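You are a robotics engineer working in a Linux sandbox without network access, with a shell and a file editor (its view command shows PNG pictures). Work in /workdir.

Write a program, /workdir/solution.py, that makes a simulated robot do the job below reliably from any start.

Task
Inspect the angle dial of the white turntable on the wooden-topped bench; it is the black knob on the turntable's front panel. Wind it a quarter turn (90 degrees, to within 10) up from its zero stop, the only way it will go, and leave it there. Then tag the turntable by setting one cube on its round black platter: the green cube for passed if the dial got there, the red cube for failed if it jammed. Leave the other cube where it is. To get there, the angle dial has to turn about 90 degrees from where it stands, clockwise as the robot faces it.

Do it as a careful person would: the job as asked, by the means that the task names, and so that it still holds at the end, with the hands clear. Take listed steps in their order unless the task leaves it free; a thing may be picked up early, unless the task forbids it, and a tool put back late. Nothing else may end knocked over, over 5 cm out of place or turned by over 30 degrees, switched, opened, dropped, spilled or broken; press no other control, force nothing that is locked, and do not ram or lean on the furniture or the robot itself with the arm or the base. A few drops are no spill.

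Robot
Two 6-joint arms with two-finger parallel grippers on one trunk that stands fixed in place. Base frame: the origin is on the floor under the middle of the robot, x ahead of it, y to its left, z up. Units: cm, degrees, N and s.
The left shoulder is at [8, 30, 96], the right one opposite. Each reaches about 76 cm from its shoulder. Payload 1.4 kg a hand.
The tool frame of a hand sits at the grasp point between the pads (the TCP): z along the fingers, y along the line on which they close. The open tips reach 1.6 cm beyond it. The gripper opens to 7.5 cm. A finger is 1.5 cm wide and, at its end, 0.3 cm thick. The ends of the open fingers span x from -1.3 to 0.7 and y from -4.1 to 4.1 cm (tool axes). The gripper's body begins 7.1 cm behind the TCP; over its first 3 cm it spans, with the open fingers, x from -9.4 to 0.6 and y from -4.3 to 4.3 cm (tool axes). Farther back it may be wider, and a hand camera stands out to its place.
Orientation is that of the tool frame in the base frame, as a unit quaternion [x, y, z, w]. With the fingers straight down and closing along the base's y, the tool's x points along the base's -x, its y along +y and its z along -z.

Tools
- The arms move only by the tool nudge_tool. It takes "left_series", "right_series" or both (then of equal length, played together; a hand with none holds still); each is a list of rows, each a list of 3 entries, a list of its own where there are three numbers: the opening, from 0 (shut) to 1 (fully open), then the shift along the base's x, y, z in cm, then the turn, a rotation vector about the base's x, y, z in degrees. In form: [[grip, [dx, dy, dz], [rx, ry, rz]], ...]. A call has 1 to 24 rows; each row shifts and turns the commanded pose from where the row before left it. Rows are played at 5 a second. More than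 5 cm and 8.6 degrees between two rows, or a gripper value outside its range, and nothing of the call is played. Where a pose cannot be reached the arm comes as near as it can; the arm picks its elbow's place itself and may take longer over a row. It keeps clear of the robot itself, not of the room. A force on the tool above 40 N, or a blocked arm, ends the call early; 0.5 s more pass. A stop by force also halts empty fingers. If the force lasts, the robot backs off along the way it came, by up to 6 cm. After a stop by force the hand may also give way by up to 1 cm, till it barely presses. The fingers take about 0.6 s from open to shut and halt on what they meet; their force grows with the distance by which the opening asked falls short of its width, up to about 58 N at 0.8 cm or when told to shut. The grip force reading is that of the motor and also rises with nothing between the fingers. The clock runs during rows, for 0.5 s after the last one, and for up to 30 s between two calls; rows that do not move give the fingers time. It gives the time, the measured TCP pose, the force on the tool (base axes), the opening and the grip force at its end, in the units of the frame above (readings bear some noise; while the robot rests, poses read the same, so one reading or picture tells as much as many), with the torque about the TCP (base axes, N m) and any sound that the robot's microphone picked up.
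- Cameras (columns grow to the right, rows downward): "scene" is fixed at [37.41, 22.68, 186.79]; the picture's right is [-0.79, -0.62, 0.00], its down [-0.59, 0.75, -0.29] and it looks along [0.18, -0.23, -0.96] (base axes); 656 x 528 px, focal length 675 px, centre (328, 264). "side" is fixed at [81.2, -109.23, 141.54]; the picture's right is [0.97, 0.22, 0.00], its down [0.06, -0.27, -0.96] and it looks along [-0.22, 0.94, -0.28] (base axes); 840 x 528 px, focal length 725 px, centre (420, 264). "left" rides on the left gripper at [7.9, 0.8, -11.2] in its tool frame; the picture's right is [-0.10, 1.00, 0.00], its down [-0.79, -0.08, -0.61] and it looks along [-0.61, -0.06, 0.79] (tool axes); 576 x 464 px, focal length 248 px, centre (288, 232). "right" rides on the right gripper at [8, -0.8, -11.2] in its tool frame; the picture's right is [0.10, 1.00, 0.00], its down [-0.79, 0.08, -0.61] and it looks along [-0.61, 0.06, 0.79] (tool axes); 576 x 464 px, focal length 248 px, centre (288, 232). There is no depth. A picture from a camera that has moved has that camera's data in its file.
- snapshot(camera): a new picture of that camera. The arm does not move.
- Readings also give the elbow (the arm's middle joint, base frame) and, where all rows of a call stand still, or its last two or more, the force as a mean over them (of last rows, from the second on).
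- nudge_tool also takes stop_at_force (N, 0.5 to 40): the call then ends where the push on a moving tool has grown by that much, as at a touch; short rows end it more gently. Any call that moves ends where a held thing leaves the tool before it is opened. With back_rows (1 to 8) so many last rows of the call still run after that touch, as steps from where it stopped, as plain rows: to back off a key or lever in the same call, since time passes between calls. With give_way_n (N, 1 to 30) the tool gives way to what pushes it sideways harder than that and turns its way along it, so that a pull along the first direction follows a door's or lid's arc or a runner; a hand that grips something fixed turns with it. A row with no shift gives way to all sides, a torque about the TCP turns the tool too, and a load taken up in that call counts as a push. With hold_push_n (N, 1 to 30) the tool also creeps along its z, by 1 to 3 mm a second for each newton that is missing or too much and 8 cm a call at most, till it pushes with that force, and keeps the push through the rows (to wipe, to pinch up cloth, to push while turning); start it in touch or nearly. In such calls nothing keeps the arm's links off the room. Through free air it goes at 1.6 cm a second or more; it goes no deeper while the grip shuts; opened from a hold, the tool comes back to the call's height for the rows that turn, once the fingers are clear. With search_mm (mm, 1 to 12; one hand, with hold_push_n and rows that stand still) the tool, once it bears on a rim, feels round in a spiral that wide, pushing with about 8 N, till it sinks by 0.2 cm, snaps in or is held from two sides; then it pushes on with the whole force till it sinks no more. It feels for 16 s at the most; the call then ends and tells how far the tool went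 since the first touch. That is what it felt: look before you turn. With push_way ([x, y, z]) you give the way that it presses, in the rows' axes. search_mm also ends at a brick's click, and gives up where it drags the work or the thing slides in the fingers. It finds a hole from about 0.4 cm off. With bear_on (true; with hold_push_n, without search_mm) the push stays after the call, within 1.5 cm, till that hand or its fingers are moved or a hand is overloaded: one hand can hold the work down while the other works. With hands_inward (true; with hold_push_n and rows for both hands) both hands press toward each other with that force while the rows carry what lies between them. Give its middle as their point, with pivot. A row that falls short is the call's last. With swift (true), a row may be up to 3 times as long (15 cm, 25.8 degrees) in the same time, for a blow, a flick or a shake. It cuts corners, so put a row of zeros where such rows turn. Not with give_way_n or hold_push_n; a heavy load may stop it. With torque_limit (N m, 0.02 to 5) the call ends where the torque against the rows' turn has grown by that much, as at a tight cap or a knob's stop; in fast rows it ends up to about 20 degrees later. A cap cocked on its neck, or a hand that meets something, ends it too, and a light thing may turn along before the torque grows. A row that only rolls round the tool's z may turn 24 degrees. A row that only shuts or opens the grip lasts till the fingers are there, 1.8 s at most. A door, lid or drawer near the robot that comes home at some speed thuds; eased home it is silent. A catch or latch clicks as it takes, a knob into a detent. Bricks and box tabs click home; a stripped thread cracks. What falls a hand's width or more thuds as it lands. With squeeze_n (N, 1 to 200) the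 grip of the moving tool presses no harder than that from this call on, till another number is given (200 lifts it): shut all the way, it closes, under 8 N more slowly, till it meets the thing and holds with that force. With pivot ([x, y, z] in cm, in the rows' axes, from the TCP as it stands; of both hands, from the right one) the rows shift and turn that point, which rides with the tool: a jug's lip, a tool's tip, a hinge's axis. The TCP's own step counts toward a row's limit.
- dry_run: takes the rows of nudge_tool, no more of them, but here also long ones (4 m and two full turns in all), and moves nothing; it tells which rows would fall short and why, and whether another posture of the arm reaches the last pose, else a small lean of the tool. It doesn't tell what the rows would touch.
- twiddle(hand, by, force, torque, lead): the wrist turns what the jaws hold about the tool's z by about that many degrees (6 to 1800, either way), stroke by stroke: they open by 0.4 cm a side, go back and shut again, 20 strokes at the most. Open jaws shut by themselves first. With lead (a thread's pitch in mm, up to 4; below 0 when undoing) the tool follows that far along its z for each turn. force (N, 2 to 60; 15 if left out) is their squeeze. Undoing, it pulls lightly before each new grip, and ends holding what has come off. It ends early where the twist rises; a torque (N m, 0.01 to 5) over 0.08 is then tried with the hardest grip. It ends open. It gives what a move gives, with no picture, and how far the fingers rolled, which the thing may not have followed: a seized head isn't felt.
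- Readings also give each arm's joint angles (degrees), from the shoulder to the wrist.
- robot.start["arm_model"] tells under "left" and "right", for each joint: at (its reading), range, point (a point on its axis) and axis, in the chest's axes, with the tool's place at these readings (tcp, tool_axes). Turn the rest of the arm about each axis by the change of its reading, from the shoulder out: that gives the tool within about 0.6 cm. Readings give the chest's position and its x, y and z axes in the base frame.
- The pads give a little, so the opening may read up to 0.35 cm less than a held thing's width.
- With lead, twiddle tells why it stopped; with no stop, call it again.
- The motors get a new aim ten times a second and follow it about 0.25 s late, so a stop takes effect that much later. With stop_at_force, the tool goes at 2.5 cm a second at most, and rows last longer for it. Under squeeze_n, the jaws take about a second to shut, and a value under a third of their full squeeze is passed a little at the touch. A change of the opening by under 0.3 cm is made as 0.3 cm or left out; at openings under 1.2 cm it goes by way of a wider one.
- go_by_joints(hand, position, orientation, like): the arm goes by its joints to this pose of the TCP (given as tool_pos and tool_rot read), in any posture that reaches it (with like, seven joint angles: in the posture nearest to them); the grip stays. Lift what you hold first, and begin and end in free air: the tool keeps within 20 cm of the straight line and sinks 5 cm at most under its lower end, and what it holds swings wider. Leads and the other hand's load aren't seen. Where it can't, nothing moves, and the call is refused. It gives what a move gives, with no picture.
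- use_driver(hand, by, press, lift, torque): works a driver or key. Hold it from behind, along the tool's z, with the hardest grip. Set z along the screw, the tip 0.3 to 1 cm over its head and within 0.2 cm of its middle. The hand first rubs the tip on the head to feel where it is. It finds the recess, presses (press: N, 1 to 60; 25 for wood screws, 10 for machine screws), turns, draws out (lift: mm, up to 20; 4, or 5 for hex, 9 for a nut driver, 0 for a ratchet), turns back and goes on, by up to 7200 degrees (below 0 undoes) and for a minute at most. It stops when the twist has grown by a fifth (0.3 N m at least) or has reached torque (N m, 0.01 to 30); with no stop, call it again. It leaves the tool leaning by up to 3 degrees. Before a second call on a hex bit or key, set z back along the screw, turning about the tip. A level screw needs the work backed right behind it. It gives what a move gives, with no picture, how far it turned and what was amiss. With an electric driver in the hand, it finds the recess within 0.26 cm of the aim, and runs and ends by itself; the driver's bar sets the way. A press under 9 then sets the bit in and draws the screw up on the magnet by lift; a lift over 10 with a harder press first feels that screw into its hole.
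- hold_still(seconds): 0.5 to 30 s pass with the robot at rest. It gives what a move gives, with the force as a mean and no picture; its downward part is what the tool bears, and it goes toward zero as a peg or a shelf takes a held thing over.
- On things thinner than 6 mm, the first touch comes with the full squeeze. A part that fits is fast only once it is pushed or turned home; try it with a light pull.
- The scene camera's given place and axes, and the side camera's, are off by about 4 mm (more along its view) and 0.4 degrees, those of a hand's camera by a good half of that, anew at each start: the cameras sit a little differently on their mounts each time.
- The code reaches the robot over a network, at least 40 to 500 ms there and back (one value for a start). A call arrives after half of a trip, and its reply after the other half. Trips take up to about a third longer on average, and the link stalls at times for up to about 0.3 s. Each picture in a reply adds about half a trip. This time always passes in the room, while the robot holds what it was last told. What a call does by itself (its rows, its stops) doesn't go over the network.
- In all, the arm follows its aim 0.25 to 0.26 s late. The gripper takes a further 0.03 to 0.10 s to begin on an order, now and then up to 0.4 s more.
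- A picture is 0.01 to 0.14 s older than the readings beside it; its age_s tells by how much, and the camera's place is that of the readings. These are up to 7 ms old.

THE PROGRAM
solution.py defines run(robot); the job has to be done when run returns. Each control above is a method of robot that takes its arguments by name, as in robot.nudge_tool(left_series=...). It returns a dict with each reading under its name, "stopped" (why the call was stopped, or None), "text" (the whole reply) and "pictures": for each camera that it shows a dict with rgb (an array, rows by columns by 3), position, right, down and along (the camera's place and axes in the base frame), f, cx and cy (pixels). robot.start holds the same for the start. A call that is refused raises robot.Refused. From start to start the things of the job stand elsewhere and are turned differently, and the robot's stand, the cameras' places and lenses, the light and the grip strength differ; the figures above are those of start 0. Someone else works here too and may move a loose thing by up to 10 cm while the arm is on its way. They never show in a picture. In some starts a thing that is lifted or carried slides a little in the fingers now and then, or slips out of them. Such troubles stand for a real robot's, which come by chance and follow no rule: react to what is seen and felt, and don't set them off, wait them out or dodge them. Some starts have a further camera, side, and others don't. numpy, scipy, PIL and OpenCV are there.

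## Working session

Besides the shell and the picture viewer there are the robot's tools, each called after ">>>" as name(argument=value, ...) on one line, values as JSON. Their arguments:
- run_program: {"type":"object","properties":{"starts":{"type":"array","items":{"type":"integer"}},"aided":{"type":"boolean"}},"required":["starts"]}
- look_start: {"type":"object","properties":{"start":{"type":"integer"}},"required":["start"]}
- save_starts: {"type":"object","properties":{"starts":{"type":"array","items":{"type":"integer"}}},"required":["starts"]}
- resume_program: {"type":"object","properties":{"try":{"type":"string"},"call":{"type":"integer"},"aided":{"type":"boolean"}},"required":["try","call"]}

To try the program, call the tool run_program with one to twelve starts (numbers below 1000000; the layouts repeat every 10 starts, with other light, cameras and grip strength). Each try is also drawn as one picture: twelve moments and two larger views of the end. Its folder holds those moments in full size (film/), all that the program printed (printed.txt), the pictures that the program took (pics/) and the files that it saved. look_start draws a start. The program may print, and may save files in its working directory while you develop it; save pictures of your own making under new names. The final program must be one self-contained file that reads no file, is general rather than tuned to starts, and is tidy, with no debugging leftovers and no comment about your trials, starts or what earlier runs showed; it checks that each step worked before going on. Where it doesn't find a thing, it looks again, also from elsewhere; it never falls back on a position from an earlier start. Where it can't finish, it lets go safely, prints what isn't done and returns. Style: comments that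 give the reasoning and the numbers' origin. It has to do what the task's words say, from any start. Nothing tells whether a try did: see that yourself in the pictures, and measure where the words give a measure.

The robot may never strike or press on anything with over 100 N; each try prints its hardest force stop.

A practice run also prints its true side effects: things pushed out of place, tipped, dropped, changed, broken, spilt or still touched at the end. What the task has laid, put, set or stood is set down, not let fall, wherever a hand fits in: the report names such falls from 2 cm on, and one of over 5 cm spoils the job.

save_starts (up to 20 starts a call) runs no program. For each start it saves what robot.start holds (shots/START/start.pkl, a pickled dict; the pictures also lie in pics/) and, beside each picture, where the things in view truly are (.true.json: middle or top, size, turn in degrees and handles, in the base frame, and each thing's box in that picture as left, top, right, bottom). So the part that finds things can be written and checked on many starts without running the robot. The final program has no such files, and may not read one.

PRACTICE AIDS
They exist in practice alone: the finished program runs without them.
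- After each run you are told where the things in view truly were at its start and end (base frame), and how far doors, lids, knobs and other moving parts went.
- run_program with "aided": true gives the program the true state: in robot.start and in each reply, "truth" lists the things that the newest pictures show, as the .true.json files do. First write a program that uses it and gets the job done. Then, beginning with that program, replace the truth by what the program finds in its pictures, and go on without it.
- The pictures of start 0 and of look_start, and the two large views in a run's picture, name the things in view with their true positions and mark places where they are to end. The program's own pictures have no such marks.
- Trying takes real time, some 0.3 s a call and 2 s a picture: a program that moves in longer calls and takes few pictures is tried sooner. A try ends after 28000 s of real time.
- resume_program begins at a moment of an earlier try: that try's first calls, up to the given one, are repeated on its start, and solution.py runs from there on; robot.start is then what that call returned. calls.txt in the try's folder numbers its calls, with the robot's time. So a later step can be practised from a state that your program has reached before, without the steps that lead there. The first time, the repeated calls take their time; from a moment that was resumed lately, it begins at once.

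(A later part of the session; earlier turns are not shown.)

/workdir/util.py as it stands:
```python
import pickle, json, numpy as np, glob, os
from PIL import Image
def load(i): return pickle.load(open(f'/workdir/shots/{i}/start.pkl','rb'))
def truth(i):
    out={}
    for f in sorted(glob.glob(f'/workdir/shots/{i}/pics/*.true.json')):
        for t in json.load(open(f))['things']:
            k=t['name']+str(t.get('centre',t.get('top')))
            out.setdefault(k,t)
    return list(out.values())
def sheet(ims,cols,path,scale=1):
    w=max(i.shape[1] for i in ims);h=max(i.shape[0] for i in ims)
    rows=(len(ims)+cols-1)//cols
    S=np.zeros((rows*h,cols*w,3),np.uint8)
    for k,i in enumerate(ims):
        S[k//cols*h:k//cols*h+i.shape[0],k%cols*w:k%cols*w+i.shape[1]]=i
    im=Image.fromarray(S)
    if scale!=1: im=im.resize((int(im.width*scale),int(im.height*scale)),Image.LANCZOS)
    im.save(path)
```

View /workdir/v/a.png

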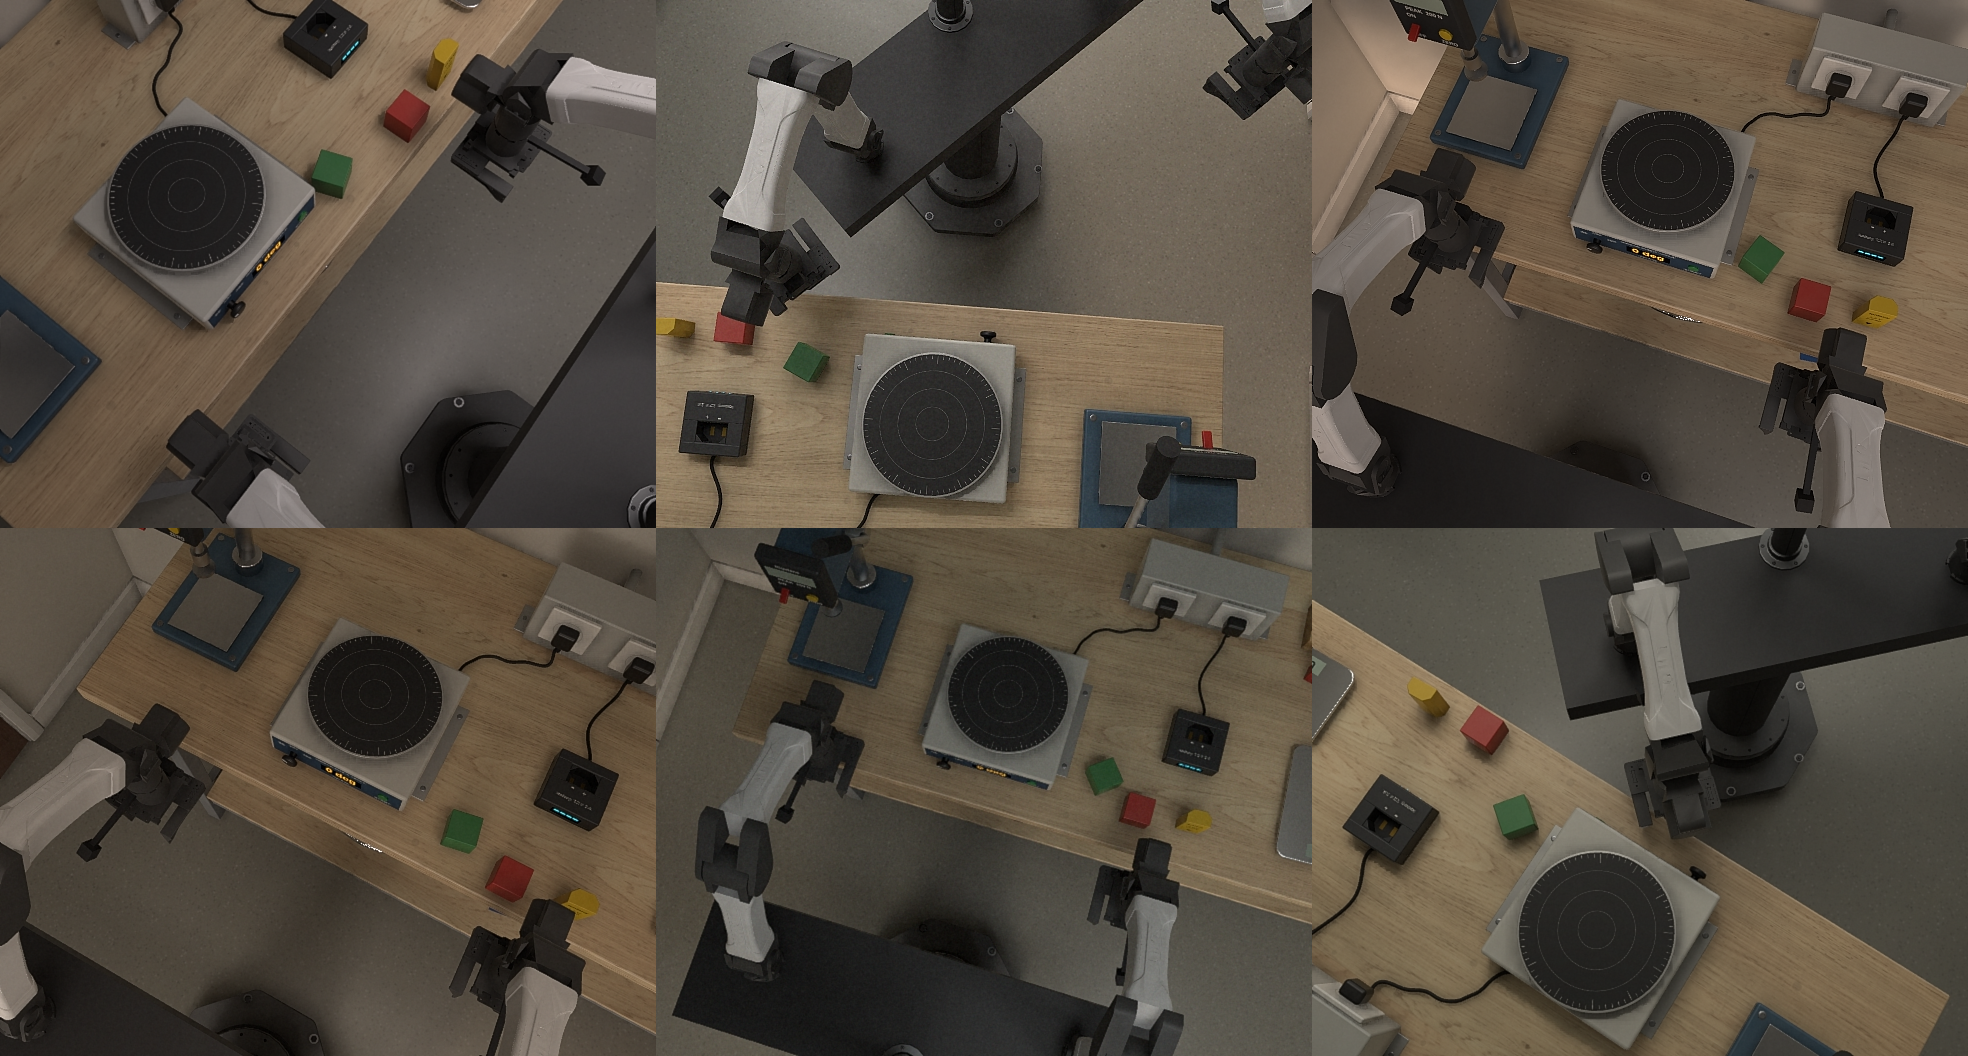

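View /workdir/v/b.png

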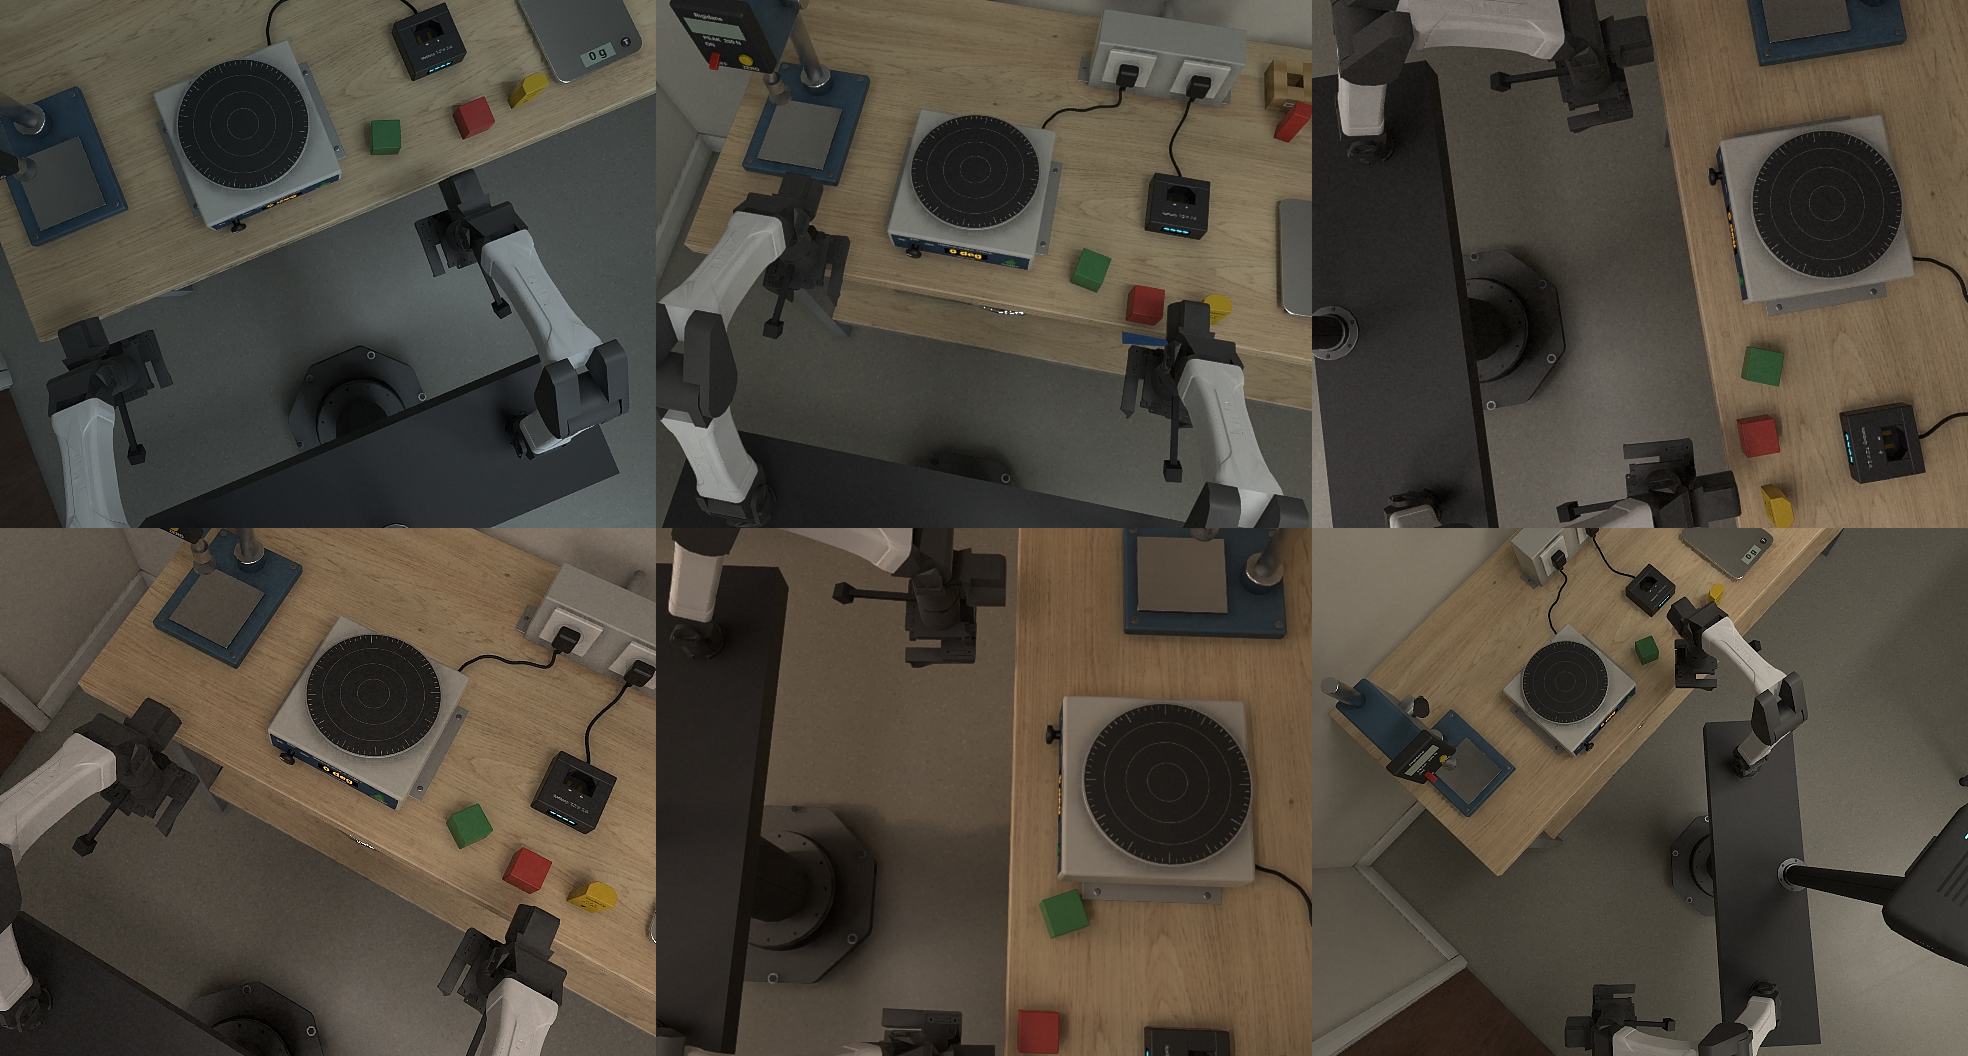

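```bash
cd /workdir; python3 -c "
from util import *
import cv2
ims=[]
for i in range(20):
    s=load(i)
    for c in ['scene','side','left','right']:
        T=json.load(open(f'shots/{i}/pics/000_{c}.true.json'))['things']
        for t in T:
            if t['name']=='angle dial' and 'box' in t:
                b=t['box'];cx=(b[0]+b[2])//2;cy=(b[1]+b[3])//2
                im=np.pad(s['pictures'][c]['rgb'],((40,40),(40,40),(0,0)))
                cr=im[cy+10:cy+70,cx+10:cx+70]
                cr=np.clip(255*(cr/255.)**0.7,0,255).astype(np.uint8)
                cr=cv2.resize(cr,None,fx=4,fy=4,interpolation=cv2.INTER_CUBIC)
                cv2.putText(cr,f'{i}{c}',(2,14),0,0.5,(255,255,0))
                ims.append(cr)
print(len(ims))
sheet(ims[:40],8,'v/a.png')
sheet([load(i)['pictures']['side']['rgb'] for i in (1,2,5,7)],2,'v/b.png')
"
```

```text
56
```

View /workdir/v/a.png

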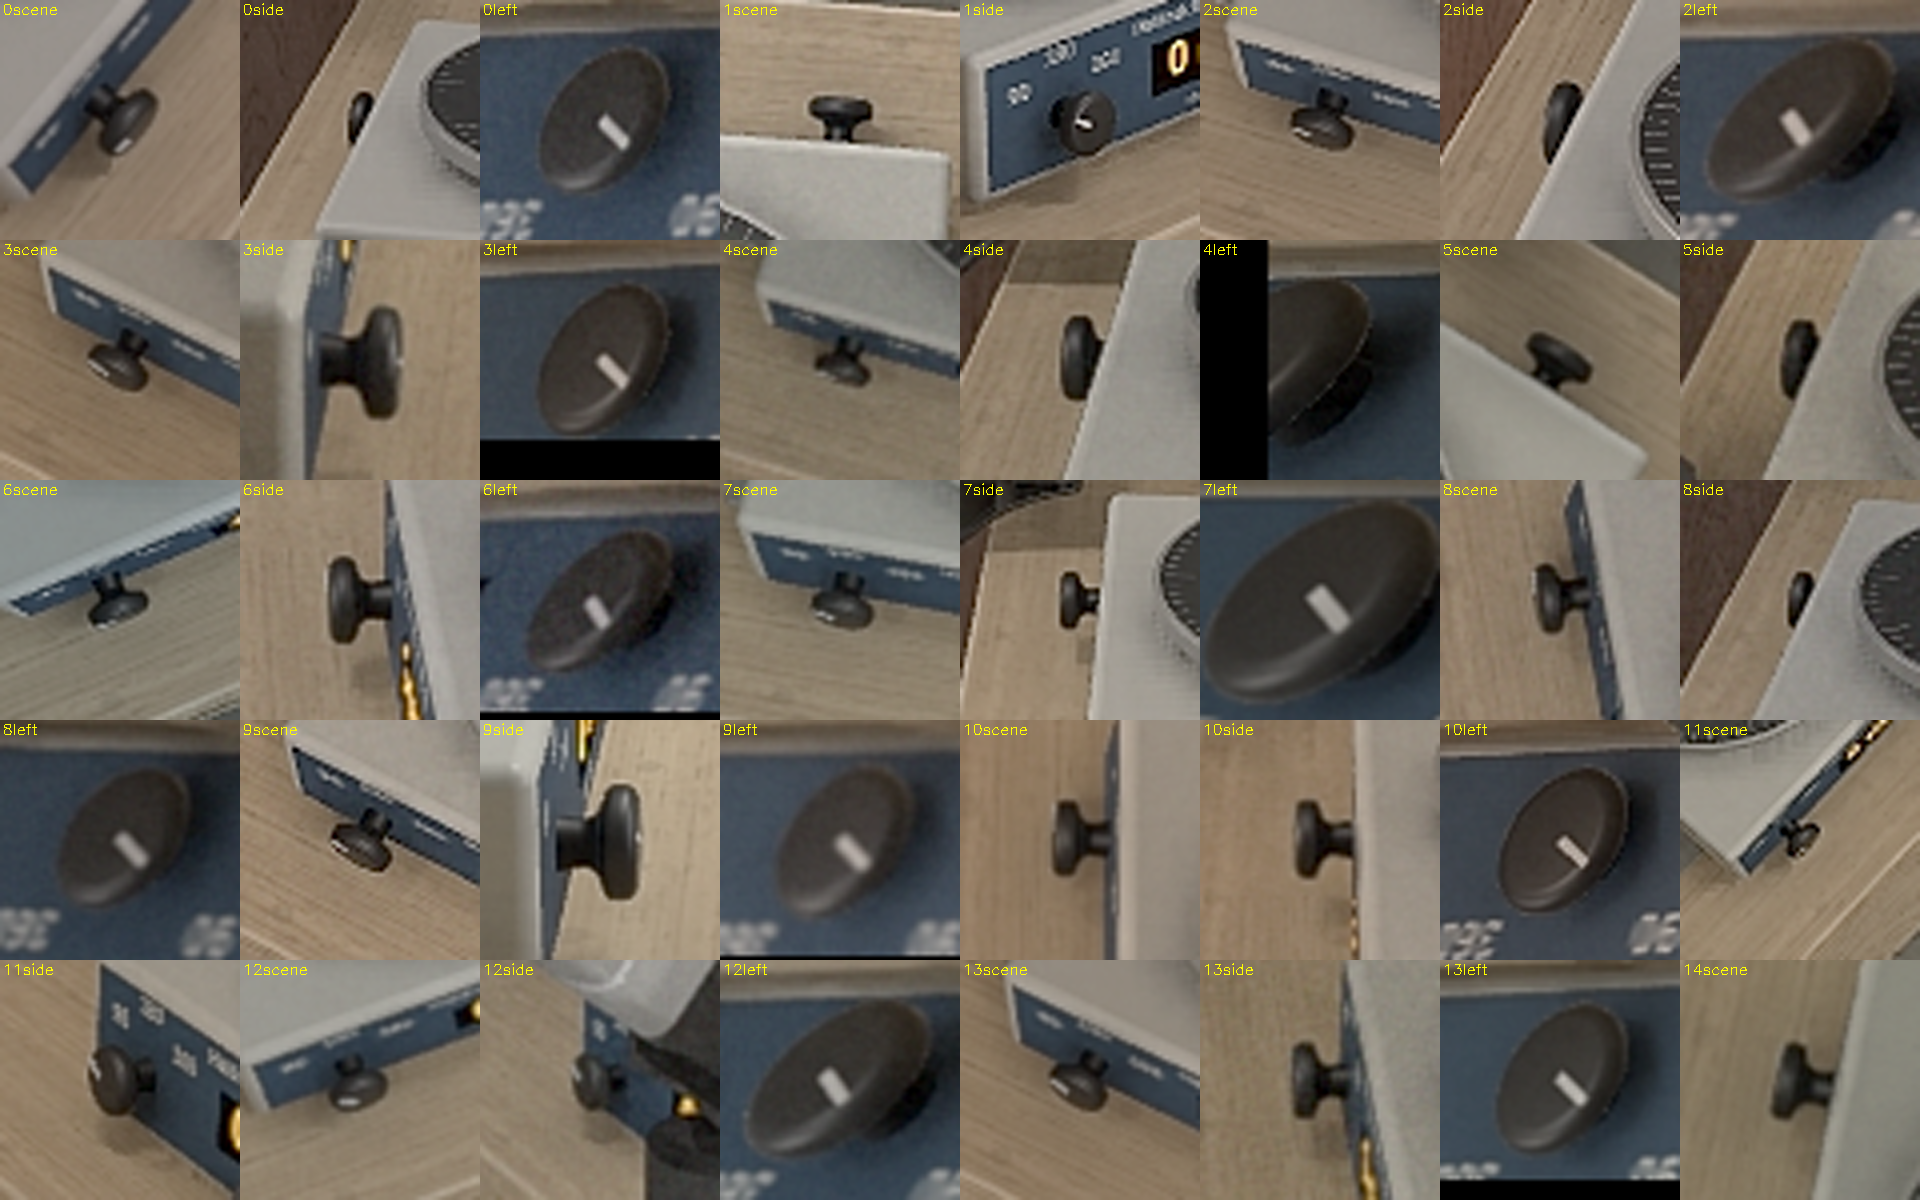

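View /workdir/v/b.png

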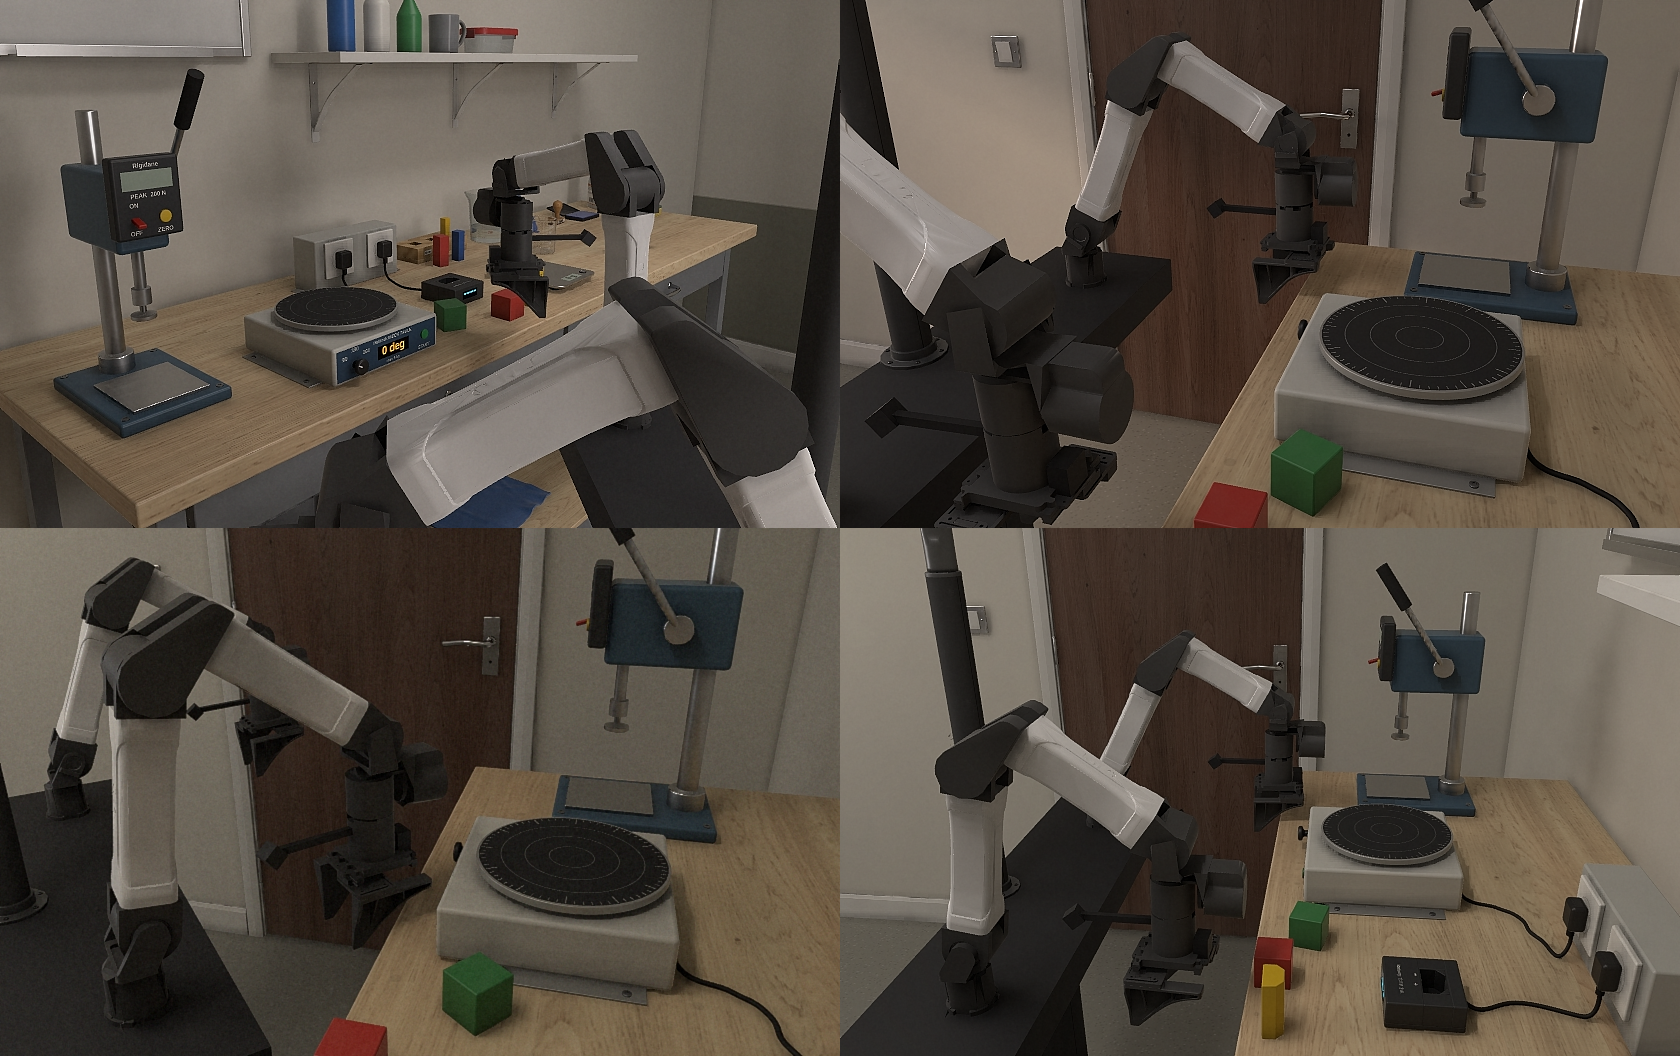

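```bash
cd /workdir; mkdir -p dev; cat > dev/base.py <<'E'
import numpy as np, cv2, pickle, time
from scipy.spatial.transform import Rotation as Rot
UP=np.array([0,0,1.])
def unit(v): v=np.asarray(v,float); return v/np.linalg.norm(v)
def hand_axes(yaw,pitch,roll=0):
    y,p=np.radians([yaw,pitch])
    z=np.array([np.cos(p)*np.cos(y),np.cos(p)*np.sin(y),-np.sin(p)])
    ya=np.array([-np.sin(y),np.cos(y),0])
    R=np.column_stack([np.cross(ya,z),ya,z])
    return R@Rot.from_euler('z',roll,degrees=True).as_matrix()
class Arm:
    def __init__(s,robot,side):
        s.robot=robot;s.side=side;s.r=robot.start
        s.cp,s.cR=s.pose(); s.grip=1.0
    def pose(s):
        return np.array(s.r[s.side+'_tool_pos']),Rot.from_quat(s.r[s.side+'_tool_rot']).as_matrix()
    def rows(s,p,R,step=3.0,turn=7.0,grip=None,minrows=1):
        d=np.asarray(p)-s.cp; w=Rot.from_matrix(R@s.cR.T).as_rotvec(degrees=True)
        n=max(minrows,int(np.ceil(max(np.linalg.norm(d)/step,np.linalg.norm(w)/turn))))
        g=s.grip if grip is None else grip
        return [[g,(d/n).tolist(),(w/n).tolist()]]*n
    def move(s,p,R,step=3.0,turn=7.0,grip=None,minrows=1,**kw):
        rows=s.rows(p,R,step,turn,grip,minrows)
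        if grip is not None: s.grip=grip
        for i in range(0,len(rows),24):
            s.r=s.robot.nudge_tool(**{s.side+'_series':rows[i:i+24]},**kw)
            if s.r['stopped']: print('STOPPED',s.r['stopped']); break
        s.cp,s.cR=np.array(p,float),R
        q,Q=s.pose()
        print(s.side,'t',s.r['t'],'cmd',np.round(p,2),'err',np.round(q-p,2),np.round(Rot.from_matrix(Q@R.T).as_rotvec(degrees=True),1),'F',s.r[s.side+'_ft_force'],s.r[s.side+'_ft_torque'],'w',s.r[s.side+'_gripper_width'],s.r[s.side+'_finger_force'],s.r[s.side+'_joint angles'],list(s.r.get('pictures',{})))
        return s.r
E
cat > dev/e1.py <<'E'
def run(robot):
    print([a for a in dir(robot) if not a.startswith('_')])
    L=Arm(robot,'left'); Rr=Arm(robot,'right')
    T={t['name']:t for t in robot.start['truth']}
    k=np.array(T['angle dial']['handles'][0])
    r=robot.dry_run(right_series=[[1,[0,0,15],[0,0,0]],[1,[40,0,0],[0,-40,0]]]); print(r)
    r=L.move(L.cp+[0,0,8],L.cR); print(r['text']); print(r.keys())
    L.move(k+[-12,0,5],hand_axes(0,45))
    L.move(k+[-6,0,1],hand_axes(0,35))
    L.move(k+[-4,0,1],hand_axes(0,20))
    L.move(k+[-4,0,1],hand_axes(0,10))
    L.move(k+[-4,0,1],hand_axes(0,10,-45))
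    L.move(k+[-4,0,1],hand_axes(0,10,45))
    r=L.move(k+[-10,0,1],hand_axes(0,10,0))
    for c in ['scene','side']:
        r=robot.snapshot(camera=c)
    print(r['text'],r.keys())
    r=robot.hold_still(seconds=1); print(r['text'],r.keys())
E
cat dev/base.py dev/e1.py > solution.py
```

```text
(no output)
```

>>> run_program(starts=[0], aided=true)

```text
start 0: the program ran to its end; ended at 16 s after 12 calls; force stops 0; side effects: none; picture: runs/002_start0/film.png
truly, at the start (base frame, cm): angle dial middle [60.0, 13.8, 93.1], turned to -0.0 degrees (shut 0.0, open 120.0); cube middle [62.0, -11.1, 92.5], turned 20.0 degrees; turntable top top [74.8, 6.0, 98.3], turned -180.0 degrees; cube middle [58.8, -26.0, 92.5], turned -180.0 degrees; battery pack middle [59.6, -36.0, 94.0], turned -87.0 degrees; turntable start button middle [61.3, -2.7, 93.8], slid to -0.0 (shut 0.0, open 0.2); battery charger middle [77.8, -30.0, 92.1], turned -90.0 degrees; kitchen scale middle [72.8, -57.0, 90.9], turned -88.0 degrees; turntable platter middle [74.8, 6.0, 97.8], turned to 0.0 degrees (shut 0.0, open 360.0)
truly, at the end (base frame, cm): angle dial middle [60.0, 13.8, 93.1], turned to -0.0 degrees (shut 0.0, open 120.0); cube middle [62.0, -11.1, 92.5], turned 20.0 degrees; turntable top top [74.8, 6.0, 98.3], turned -180.0 degrees; cube middle [58.8, -26.0, 92.5], turned -180.0 degrees; turntable start button middle [61.3, -2.7, 93.8], slid to -0.0 (shut 0.0, open 0.2); battery pack middle [59.6, -36.0, 94.0], turned -87.0 degrees; turntable platter middle [74.8, 6.0, 97.8], turned to 0.0 degrees (shut 0.0, open 360.0); left instrument bench drawer middle [74.4, -2.1, 77.7], slid to 0.0 (shut 0.0, open 41.5); battery charger middle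 [77.8, -30.0, 92.1], turned -90.0 degrees; kitchen scale middle [72.8, -57.0, 90.9], turned -88.0 degrees; force probe middle [79.2, 40.0, 113.0], slid to -0.0 (shut 0.0, open 10.0)
truly, parts that move: angle dial turns from 0 (shut) to 120 (open) degrees: -0 at the start, -0 to -0 on the way, -0 at the end; turntable start button slides from 0 (shut) to 2 (open) mm: -0 at the start, -0 to -0 on the way, -0 at the end; turntable platter turns from 0 (shut) to 360 (open) degrees: 0 at the start, 0 to 0 on the way, 0 at the end; force probe slides from 0 (shut) to 100 (open) mm: -0 at the start, -0 to -0 on the way, -0 at the end; left instrument bench drawer slides from 0 (shut) to 415 (open) mm: 0 at the start, 0 to 0 on the way, 0 at the end
ion', 'chest axes', 'truth', 'pictures'])
left t 3.5 cmd [47.6 13.8 98.1] err [ 0.06  0.   -0.28] [ 0.1  0.8 -0.2] F [-1.9, 2.5, -2.0] [-0.03, -0.03, -0.06] w 7.5 0.2 [26.0, 11.2, 0.0, 100.5, 27.1, 107.6, 19.0] []
left t 4.8 cmd [53.6 13.8 94.1] err [-0.06 -0.35  0.58] [-0.6  0.2 -0.3] F [-2.8, 0.4, 1.3] [-0.01, 0.05, 0.02] w 7.5 0.1 [24.2, 18.6, 0.0, 105.3, 3.7, 109.0, 14.8] []
left t 6.0 cmd [55.6 13.8 94.1] err [ 0.16 -0.13  0.53] [-0.6 -0.2 -0.1] F [-2.0, 1.9, 3.2] [-0.01, 0.11, -0.05] w 7.5 0.0 [24.5, 20.0, 0.0, 116.6, -25.0, 112.7, 9.3] []
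left t 7.0 cmd [55.6 13.8 94.1] err [ 0.27 -0.03  0.57] [-0.6 -0.4 -0. ] F [0.3, 0.8, 3.8] [-0.02, 0.12, -0.04] w 7.5 0.0 [25.3, 22.6, 0.0, 124.3, -46.3, 114.7, 5.0] []
left t 9.0 cmd [55.6 13.8 94.1] err [ 0.14 -0.21  0.27] [ 0.2  0.1 -0.2] F [0.3, -0.1, 0.9] [0.1, 0.08, 0.07] w 7.5 0.0 [21.3, 22.6, 0.0, 128.7, -50.6, 110.8, 48.7] []
left t 12.2 cmd [55.6 13.8 94.1] err [-0.1   0.15  0.02] [-0.1  0.5  0.1] F [-3.3, 2.6, 1.7] [-0.01, 0.06, -0.12] w 7.5 0.0 [29.6, 26.5, 0.0, 122.4, -46.9, 119.2, -38.9] []
left t 14.2 cmd [49.6 13.8 94.1] err [ 0.21  0.03 -0.42] [0.7 0.7 0.1] F [3.5, -1.1, -1.2] [0.08, 0.08, -0.05] w 7.5 0.1 [29.9, 14.6, 0.0, 137.4, -49.6, 119.6, 5.5] []
taken dict_keys(['stopped', 'text', 'taken', 'truth', 'pictures'])
t: 16.1
left_tool_pos: [49.8, 13.83, 93.68]
left_tool_rot: [0.004, 0.77, 0.005, 0.638]
left_ft_force: [3.7, -0.7, -1.1]
left_mean force: [2.96, -0.83, -1.03]
left_ft_torque: [0.04, 0.06, -0.07]
left_gripper_width: 7.5
left_finger_force: 0.0
left_joint angles: [29.9, 14.6, 0.0, 137.4, -49.6, 119.6, 5.5]
left_elbow: [13.49, 25.7, 121.49]
right_tool_pos: [39.76, -29.73, 88.4]
right_tool_rot: [-0.004, 1.0, 0.003, 0.001]
right_ft_force: [0.1, 0.4, -0.2]
right_mean force: [-0.08, 0.11, -0.15]
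right_ft_torque: [0.03, 0.02, 0.02]
right_gripper_width: 7.5
right_finger_force: 0.1
right_joint angles: [0.3, 26.8, 0.0, 93.3, 59.8, 89.6, -0.2]
right_elbow: [19.9, -29.88, 119.6]
chest position: [-0.0, -0.0, 96.01]
chest axes: [[1.0, 0.0, 0.0], [0.0, 1.0, 0.0], [0.0, 0.0, 1.0]] dict_keys(['stopped', 'text', 't', 'left_tool_pos', 'left_tool_rot', 'left_ft_force', 'left_mean force', 'left_ft_torque', 'left_gripper_width', 'left_finger_force', 'left_joint angles', 'left_elbow', 'right_tool_pos', 'right_tool_rot', 'right_ft_force', 'right_mean force', 'right_ft_torque', 'right_gripper_width', 'right_finger_force', 'right_joint angles', 'right_elbow', 'chest position', 'chest axes', 'truth', 'pictures'])
```

```bash
cd /workdir/runs/002_start0; ls -R . | head -50; head -c 2500 printed.txt; cat calls.txt | cut -c1-200
```

```text
.:
calls.txt
film
film.png
pics
printed.txt
solution.py

./film:
00_0s.png
01_0s.png
02_6s.png
03_6s.png
04_6s.png
05_12s.png
06_12s.png
07_14s.png
08_14s.png
09_14s.png
10_16s.png
11_16s.png

./pics:
000_left.json
000_left.png
000_right.json
000_right.png
000_scene.json
000_scene.png
000_side.json
000_side.png
012_scene.json
012_scene.png
013_side.json
013_side.png
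['Refused', 'start']
{'stopped': None, 'text': 'right hand would fall short: row 1, 2 (row 1: joint 4 at its end (1 is at the shoulder); short by 2.4 cm and 0.0 degrees; no clear posture reaches the last pose from here)', 'right hand would fall short': 'row 1, 2 (row 1: joint 4 at its end (1 is at the shoulder); short by 2.4 cm and 0.0 degrees; no clear posture reaches the last pose from here)', 'truth': [{'name': 'angle dial', 'centre': [60.0, 13.8, 93.1], 'handles': [[59.6, 13.8, 93.1]], 'moves': 'turns', 'axis': [1.0, 0.0, 0.0], 'pivot': [61.2, 13.8, 93.1], 'now': -0.0, 'shut_open': [0.0, 120.0]}, {'name': 'cube', 'centre': [62.0, -11.1, 92.5], 'size': [5.0, 5.0, 5.0], 'yaw': 20.0, 'tilt': 0, 'foot_top_z': [90.0, 95.0]}, {'name': 'turntable top', 'top': [74.8, 6.0, 98.3], 'size': [14.0, 14.0], 'yaw': -180.0}, {'name': 'cube', 'centre': [58.8, -26.0, 92.5], 'size': [5.0, 5.0, 5.0], 'yaw': -180.0, 'tilt': 0, 'foot_top_z': [90.0, 95.0]}, {'name': 'battery pack', 'centre': [59.6, -36.0, 94.0], 'size': [4.4, 2.7, 8.0], 'yaw': -87.0, 'tilt': 0, 'foot_top_z': [90.0, 98.0]}, {'name': 'turntable start button', 'centre': [61.3, -2.7, 93.8], 'handles': [[60.9, -2.7, 93.8]], 'moves': 'slides', 'axis': [1.0, 0.0, 0.0], 'now': -0.0, 'shut_open': [0.0, 0.2]}, {'name': 'battery charger', 'centre': [77.8, -30.0, 92.1], 'size': [10.0, 10.0, 4.2], 'yaw': -90.0, 'tilt': 0, 'foot_top_z': [90.0, 94.2]}, {'name': 'kitchen scale', 'centre': [72.8, -57.0, 90.9], 'size': [17.0, 22.0, 1.8], 'yaw': -88.0, 'tilt': 0, 'foot_top_z': [90.0, 91.8]}, {'name': 'turntable platter', 'centre': [74.8, 6.0, 97.8], 'moves': 'turns', 'axis': [0.0, 0.0, 1.0], 'pivot': [74.8, 6.0, 97.4], 'now': 0.0, 'shut_open': [0.0, 360.0]}], 'pictures': {}}
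left t 1.3 cmd [39.65 30.09 96.48] err [-0.02  0.08 -0.71] [0.  1.  0.1] F [-2.4, -0.7, -3.0] [-0.02, -0.05, 0.02] w 7.5 0.1 [-0.1, 25.3, 0.0, 78.8, 77.0, 90.4, -0.3] []
t: 1.3
left_tool_pos: [39.63, 30.17, 95.77]
left_tool_rot: [0.002, 1.0, 0.004, -0.01]
left_ft_force: [-2.4, -0.7, -3.0]
left_ft_torque: [-0.02, -0.05, 0.02]
left_gripper_width: 7.5
left_finger_force: 0.1
left_joint angles: [-0.1, 25.3, 0.0, 78.8, 77.0, 90.4, -0.3]
left_elbow: [19.3, 30.01, 119.89]
right_tool_pos: [39.76, -29.72, 88.4]
right_tool_rot: [-0.004, 1.0, 0.003, 0.001]
right_ft_force: [-0.6, 0.8, -0.3]
right_ft_torque: [0.0, 0.04, -0.01]
right_gripper_width: 7.5
right_finger_force: 0.1
right_joint angles: [0.3, 26.8, 0.0, 93.3, 59.8, 89.6, -0.2]
right_elbow: [19.9, -29.88, 119.6]
l1 0.1 s dry_run
2 1.3 s nudge_tool
3 3.5 s nudge_tool
4 4.8 s nudge_tool
5 6.0 s nudge_tool
6 7.0 s nudge_tool
7 9.0 s nudge_tool
8 12.2 s nudge_tool
9 14.2 s nudge_tool
10 14.3 s snapshot
11 14.4 s snapshot
12 16.1 s hold_still
```

View /workdir/runs/002_start0/film.png

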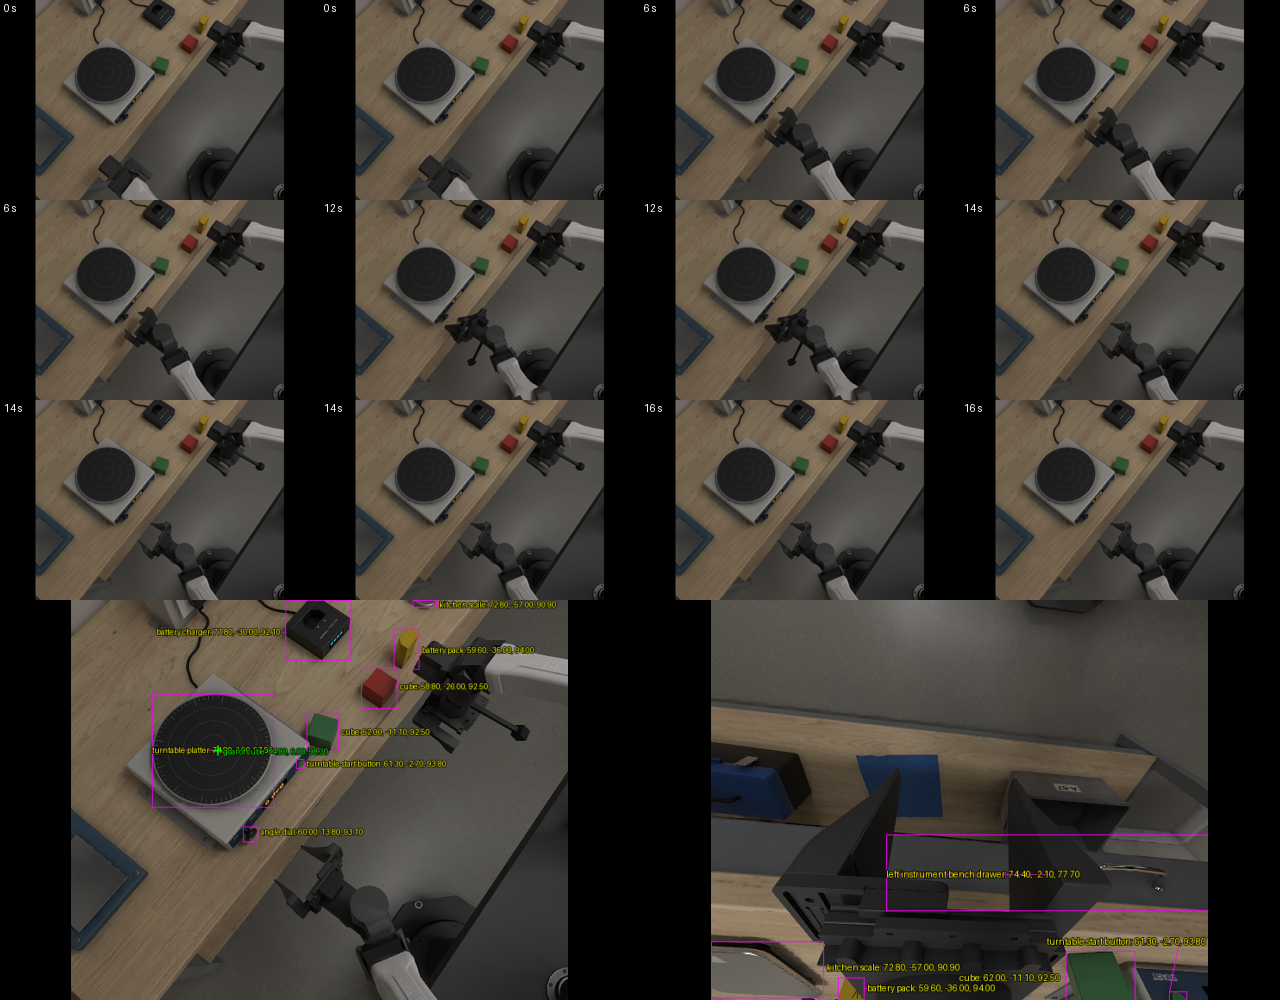

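```bash
cd /workdir; cat >> dev/base.py <<'E'
_n=[0]
def snap(robot,cam,arm=None,tag=''):
    r=robot.snapshot(camera=cam); p=r['pictures'][cam]
    d=dict(p); d['truth']=r.get('truth'); d['cam']=cam; d['tag']=tag
    if arm is not None: d['read']={k:v for k,v in arm.r.items() if k not in('pictures','text','truth')}
    pickle.dump(d,open(f'snap_{_n[0]:03d}.pkl','wb')); _n[0]+=1
    return d
E
cat > dev/e1.py <<'E'
def run(robot):
    L=Arm(robot,'left'); Rr=Arm(robot,'right')
    T={t['name']:t for t in robot.start['truth']}
    k=np.array(T['angle dial']['handles'][0])
    L.move(L.cp+[0,0,8],L.cR)
    L.move(k+[-12,0,5],hand_axes(0,45)); snap(robot,'left',L)
    L.move(k+[-10,-4,6],hand_axes(0,35)); snap(robot,'left',L)
    L.move(k+[-5,0,1],hand_axes(0,35)); snap(robot,'left',L)
    L.move(k+[-4,0,1],hand_axes(0,20)); snap(robot,'left',L)
    L.move(k+[-3,0,0.5],hand_axes(0,10)); snap(robot,'left',L)
    L.move(k+[-3,0,0.5],hand_axes(0,10,-45)); snap(robot,'left',L)
    L.move(k+[-3,0,0.5],hand_axes(0,10,45)); snap(robot,'left',L)
    L.move(k+[-12,0,5],hand_axes(0,10,0))
    L.move(np.array([42,14,105]),hand_axes(0,0,0),grip=0.4)
    Rr.move(np.array([40,-30,97]),hand_axes(0,70))
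    Rr.move(np.array([35,-8,110]),hand_axes(90,35)); snap(robot,'right',Rr)
    snap(robot,'side',L);snap(robot,'scene',L);snap(robot,'left',L)
    L.move(np.array([42,14,105]),hand_axes(0,0,90)); snap(robot,'right',Rr)
    snap(robot,'side',L);snap(robot,'scene',L)
    L.move(np.array([42,14,105]),hand_axes(0,0,90),grip=0,minrows=4); snap(robot,'left',L)
E
cat dev/base.py dev/e1.py > solution.py
cat >> util.py <<'E'
def snaps(run):
    d=sorted(glob.glob(f'/workdir/runs/{run}*'))[0] if not os.path.isdir(run) else run
    return [pickle.load(open(f,'rb')) for f in sorted(glob.glob(d+'/**/snap_*.pkl',recursive=True))]
def bright(im,g=0.7): return np.clip(255*(im/255.)**g,0,255).astype(np.uint8)
E
```

```text
(no output)
```

>>> run_program(starts=[0], aided=true)

```text
start 0: the program ran to its end; ended at 28 s after 29 calls; force stops 0; side effects: none; picture: runs/003_start0/film.png
truly, at the start (base frame, cm): angle dial middle [60.0, 13.8, 93.1], turned to -0.0 degrees (shut 0.0, open 120.0); cube middle [62.0, -11.1, 92.5], turned 20.0 degrees; turntable top top [74.8, 6.0, 98.3], turned -180.0 degrees; cube middle [58.8, -26.0, 92.5], turned -180.0 degrees; battery pack middle [59.6, -36.0, 94.0], turned -87.0 degrees; turntable start button middle [61.3, -2.7, 93.8], slid to -0.0 (shut 0.0, open 0.2); battery charger middle [77.8, -30.0, 92.1], turned -90.0 degrees; kitchen scale middle [72.8, -57.0, 90.9], turned -88.0 degrees; turntable platter middle [74.8, 6.0, 97.8], turned to 0.0 degrees (shut 0.0, open 360.0)
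truly, at the end (base frame, cm): angle dial middle [60.0, 13.8, 93.1], turned to -0.0 degrees (shut 0.0, open 120.0); cube middle [62.0, -11.1, 92.5], turned 20.0 degrees; turntable top top [74.8, 6.0, 98.3], turned -180.0 degrees; turntable start button middle [61.3, -2.7, 93.8], slid to -0.0 (shut 0.0, open 0.2); cube middle [58.8, -26.0, 92.5], turned -180.0 degrees; turntable platter middle [74.8, 6.0, 97.8], turned to 0.0 degrees (shut 0.0, open 360.0); battery pack middle [59.6, -36.0, 94.0], turned -87.0 degrees; zero button middle [73.8, 37.9, 119.9], slid to -0.0 (shut 0.0, open 0.2)
truly, parts that move: angle dial turns from 0 (shut) to 120 (open) degrees: -0 at the start, -0 to -0 on the way, -0 at the end; turntable start button slides from 0 (shut) to 2 (open) mm: -0 at the start, -0 to -0 on the way, -0 at the end; turntable platter turns from 0 (shut) to 360 (open) degrees: 0 at the start, 0 to 0 on the way, 0 at the end; force probe slides from 0 (shut) to 100 (open) mm: -0 at the start, -0 to -0 on the way, -0 at the end; left instrument bench drawer slides from 0 (shut) to 415 (open) mm: 0 at the start, 0 to 0 on the way, 0 at the end; zero button slides from 0 (shut) to 2 (open) mm: -0 at the start, -0 to -0 on the way, -0 at the end; force gauge switch turns from -18 (shut) to 18 (open) degrees: -18 at the start, -18 to -18 on the way, -18 at the end
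left t 1.2 cmd [39.65 30.09 96.48] err [-0.05  0.07 -0.72] [0.  0.9 0.1] F [-2.2, -0.6, -2.8] [-0.02, -0.04, 0.02] w 7.5 0.1 [-0.1, 25.1, 0.0, 79.1, 76.8, 90.4, -0.3] []
left t 3.2 cmd [47.6 13.8 98.1] err [ 0.16 -0.01 -0.2 ] [-0.1  0.6 -0. ] F [3.2, -1.0, 1.1] [0.02, 0.09, -0.06] w 7.5 0.2 [26.0, 11.2, 0.0, 100.5, 26.9, 107.7, 19.1] []
left t 4.4 cmd [49.6  9.8 99.1] err [-0.04  0.    0.47] [-0.2 -0.   0.2] F [0.8, 0.2, 3.3] [0.01, 0.17, -0.07] w 7.5 0.0 [31.8, 12.4, 0.0, 101.4, 15.7, 115.6, 19.8] []
left t 5.8 cmd [54.6 13.8 94.1] err [ 0.06 -0.24  0.35] [-0.4 -0.3  0.2] F [1.5, -2.6, 1.4] [0.01, 0.12, 0.07] w 7.5 0.1 [23.6, 20.7, 0.0, 103.3, 3.1, 109.2, 14.4] []
left t 7.1 cmd [55.6 13.8 94.1] err [ 0.16 -0.11 -0.01] [-0.4  0.4 -0.2] F [1.5, -0.5, 1.6] [0.01, 0.07, -0.02] w 7.5 0.2 [24.4, 20.7, 0.0, 116.5, -25.0, 112.6, 9.4] []
left t 8.4 cmd [56.6 13.8 93.6] err [ 0.19 -0.07  0.53] [-0.5 -0.3 -0.1] F [0.1, 0.1, 3.9] [-0.02, 0.06, -0.05] w 7.5 0.1 [24.7, 24.8, 0.0, 122.4, -46.6, 114.1, 4.9] []
left t 10.5 cmd [56.6 13.8 93.6] err [ 0.14 -0.29  0.52] [-0.2 -0.6 -0.1] F [0.4, -0.3, 0.6] [0.04, -0.03, -0.07] w 7.5 0.1 [21.0, 25.0, 0.0, 126.8, -51.8, 110.6, 48.7] []
left t 13.9 cmd [56.6 13.8 93.6] err [-0.1   0.1  -0.02] [-0.1  0.4  0.1] F [-2.6, 3.1, 1.9] [-0.02, 0.03, -0.04] w 7.5 0.0 [29.0, 28.8, 0.0, 120.3, -47.2, 118.6, -39.2] []
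left t 16.0 cmd [47.6 13.8 98.1] err [ 0.36 -0.03  0.02] [-0.  -0.  -0.2] F [5.4, -2.6, -2.0] [-0.08, -0.13, 0.0] w 7.5 0.0 [31.5, 3.9, 0.0, 137.9, -40.2, 120.8, 6.0] []
left t 17.2 cmd [ 42  14 105] err [ 0.19 -0.09 -0.08] [-0.2  0.3 -0.2] F [3.4, -3.9, 1.6] [0.04, 0.09, 0.0] w 3.0 0.1 [39.3, -13.5, 0.0, 146.1, -42.1, 129.2, 0.5] []
right t 18.4 cmd [ 40 -30  97] err [-0.04  0.16 -0.16] [0.2 0.3 0.4] F [2.9, 0.1, 0.1] [-0.02, -0.04, 0.03] w 7.5 0.0 [0.1, 6.2, 0.0, 100.6, 53.6, 89.7, -0.1] []
right t 21.8 cmd [ 35  -8 110] err [-0.01 -0.2  -0.05] [-0.3 -0.1 -0.6] F [2.1, -1.7, 1.4] [-0.02, 0.02, 0.02] w 7.5 0.0 [20.5, 3.0, 0.0, 83.7, 66.4, 40.4, -56.4] []
left t 25.7 cmd [ 42  14 105] err [0.02 0.05 0.22] [-0.7 -0.1  0.1] F [0.0, 1.2, 1.7] [-0.04, 0.0, -0.02] w 3.0 0.1 [46.4, 0.6, 0.0, 146.1, -56.8, 136.5, -89.5] []
left t 27.8 cmd [ 42  14 105] err [0.07 0.01 0.15] [-0.3 -0.2  0.1] F [0.2, 1.0, 1.4] [-0.01, -0.02, -0.02] w 0.0 43.0 [46.4, 1.0, 0.0, 146.2, -57.5, 136.5, -89.9] []
```

```bash
cd /workdir; python3 -c "
from util import *
S=snaps('003')
print(len(S))
sheet([bright(s['rgb'])[::-1,::-1] for s in S[:6]],3,'v/a.png')
sheet([bright(S[i]['rgb'],0.55) for i in (7,11,14,8,12,13)],3,'v/b.png',0.8)
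"
```

```text
15
```

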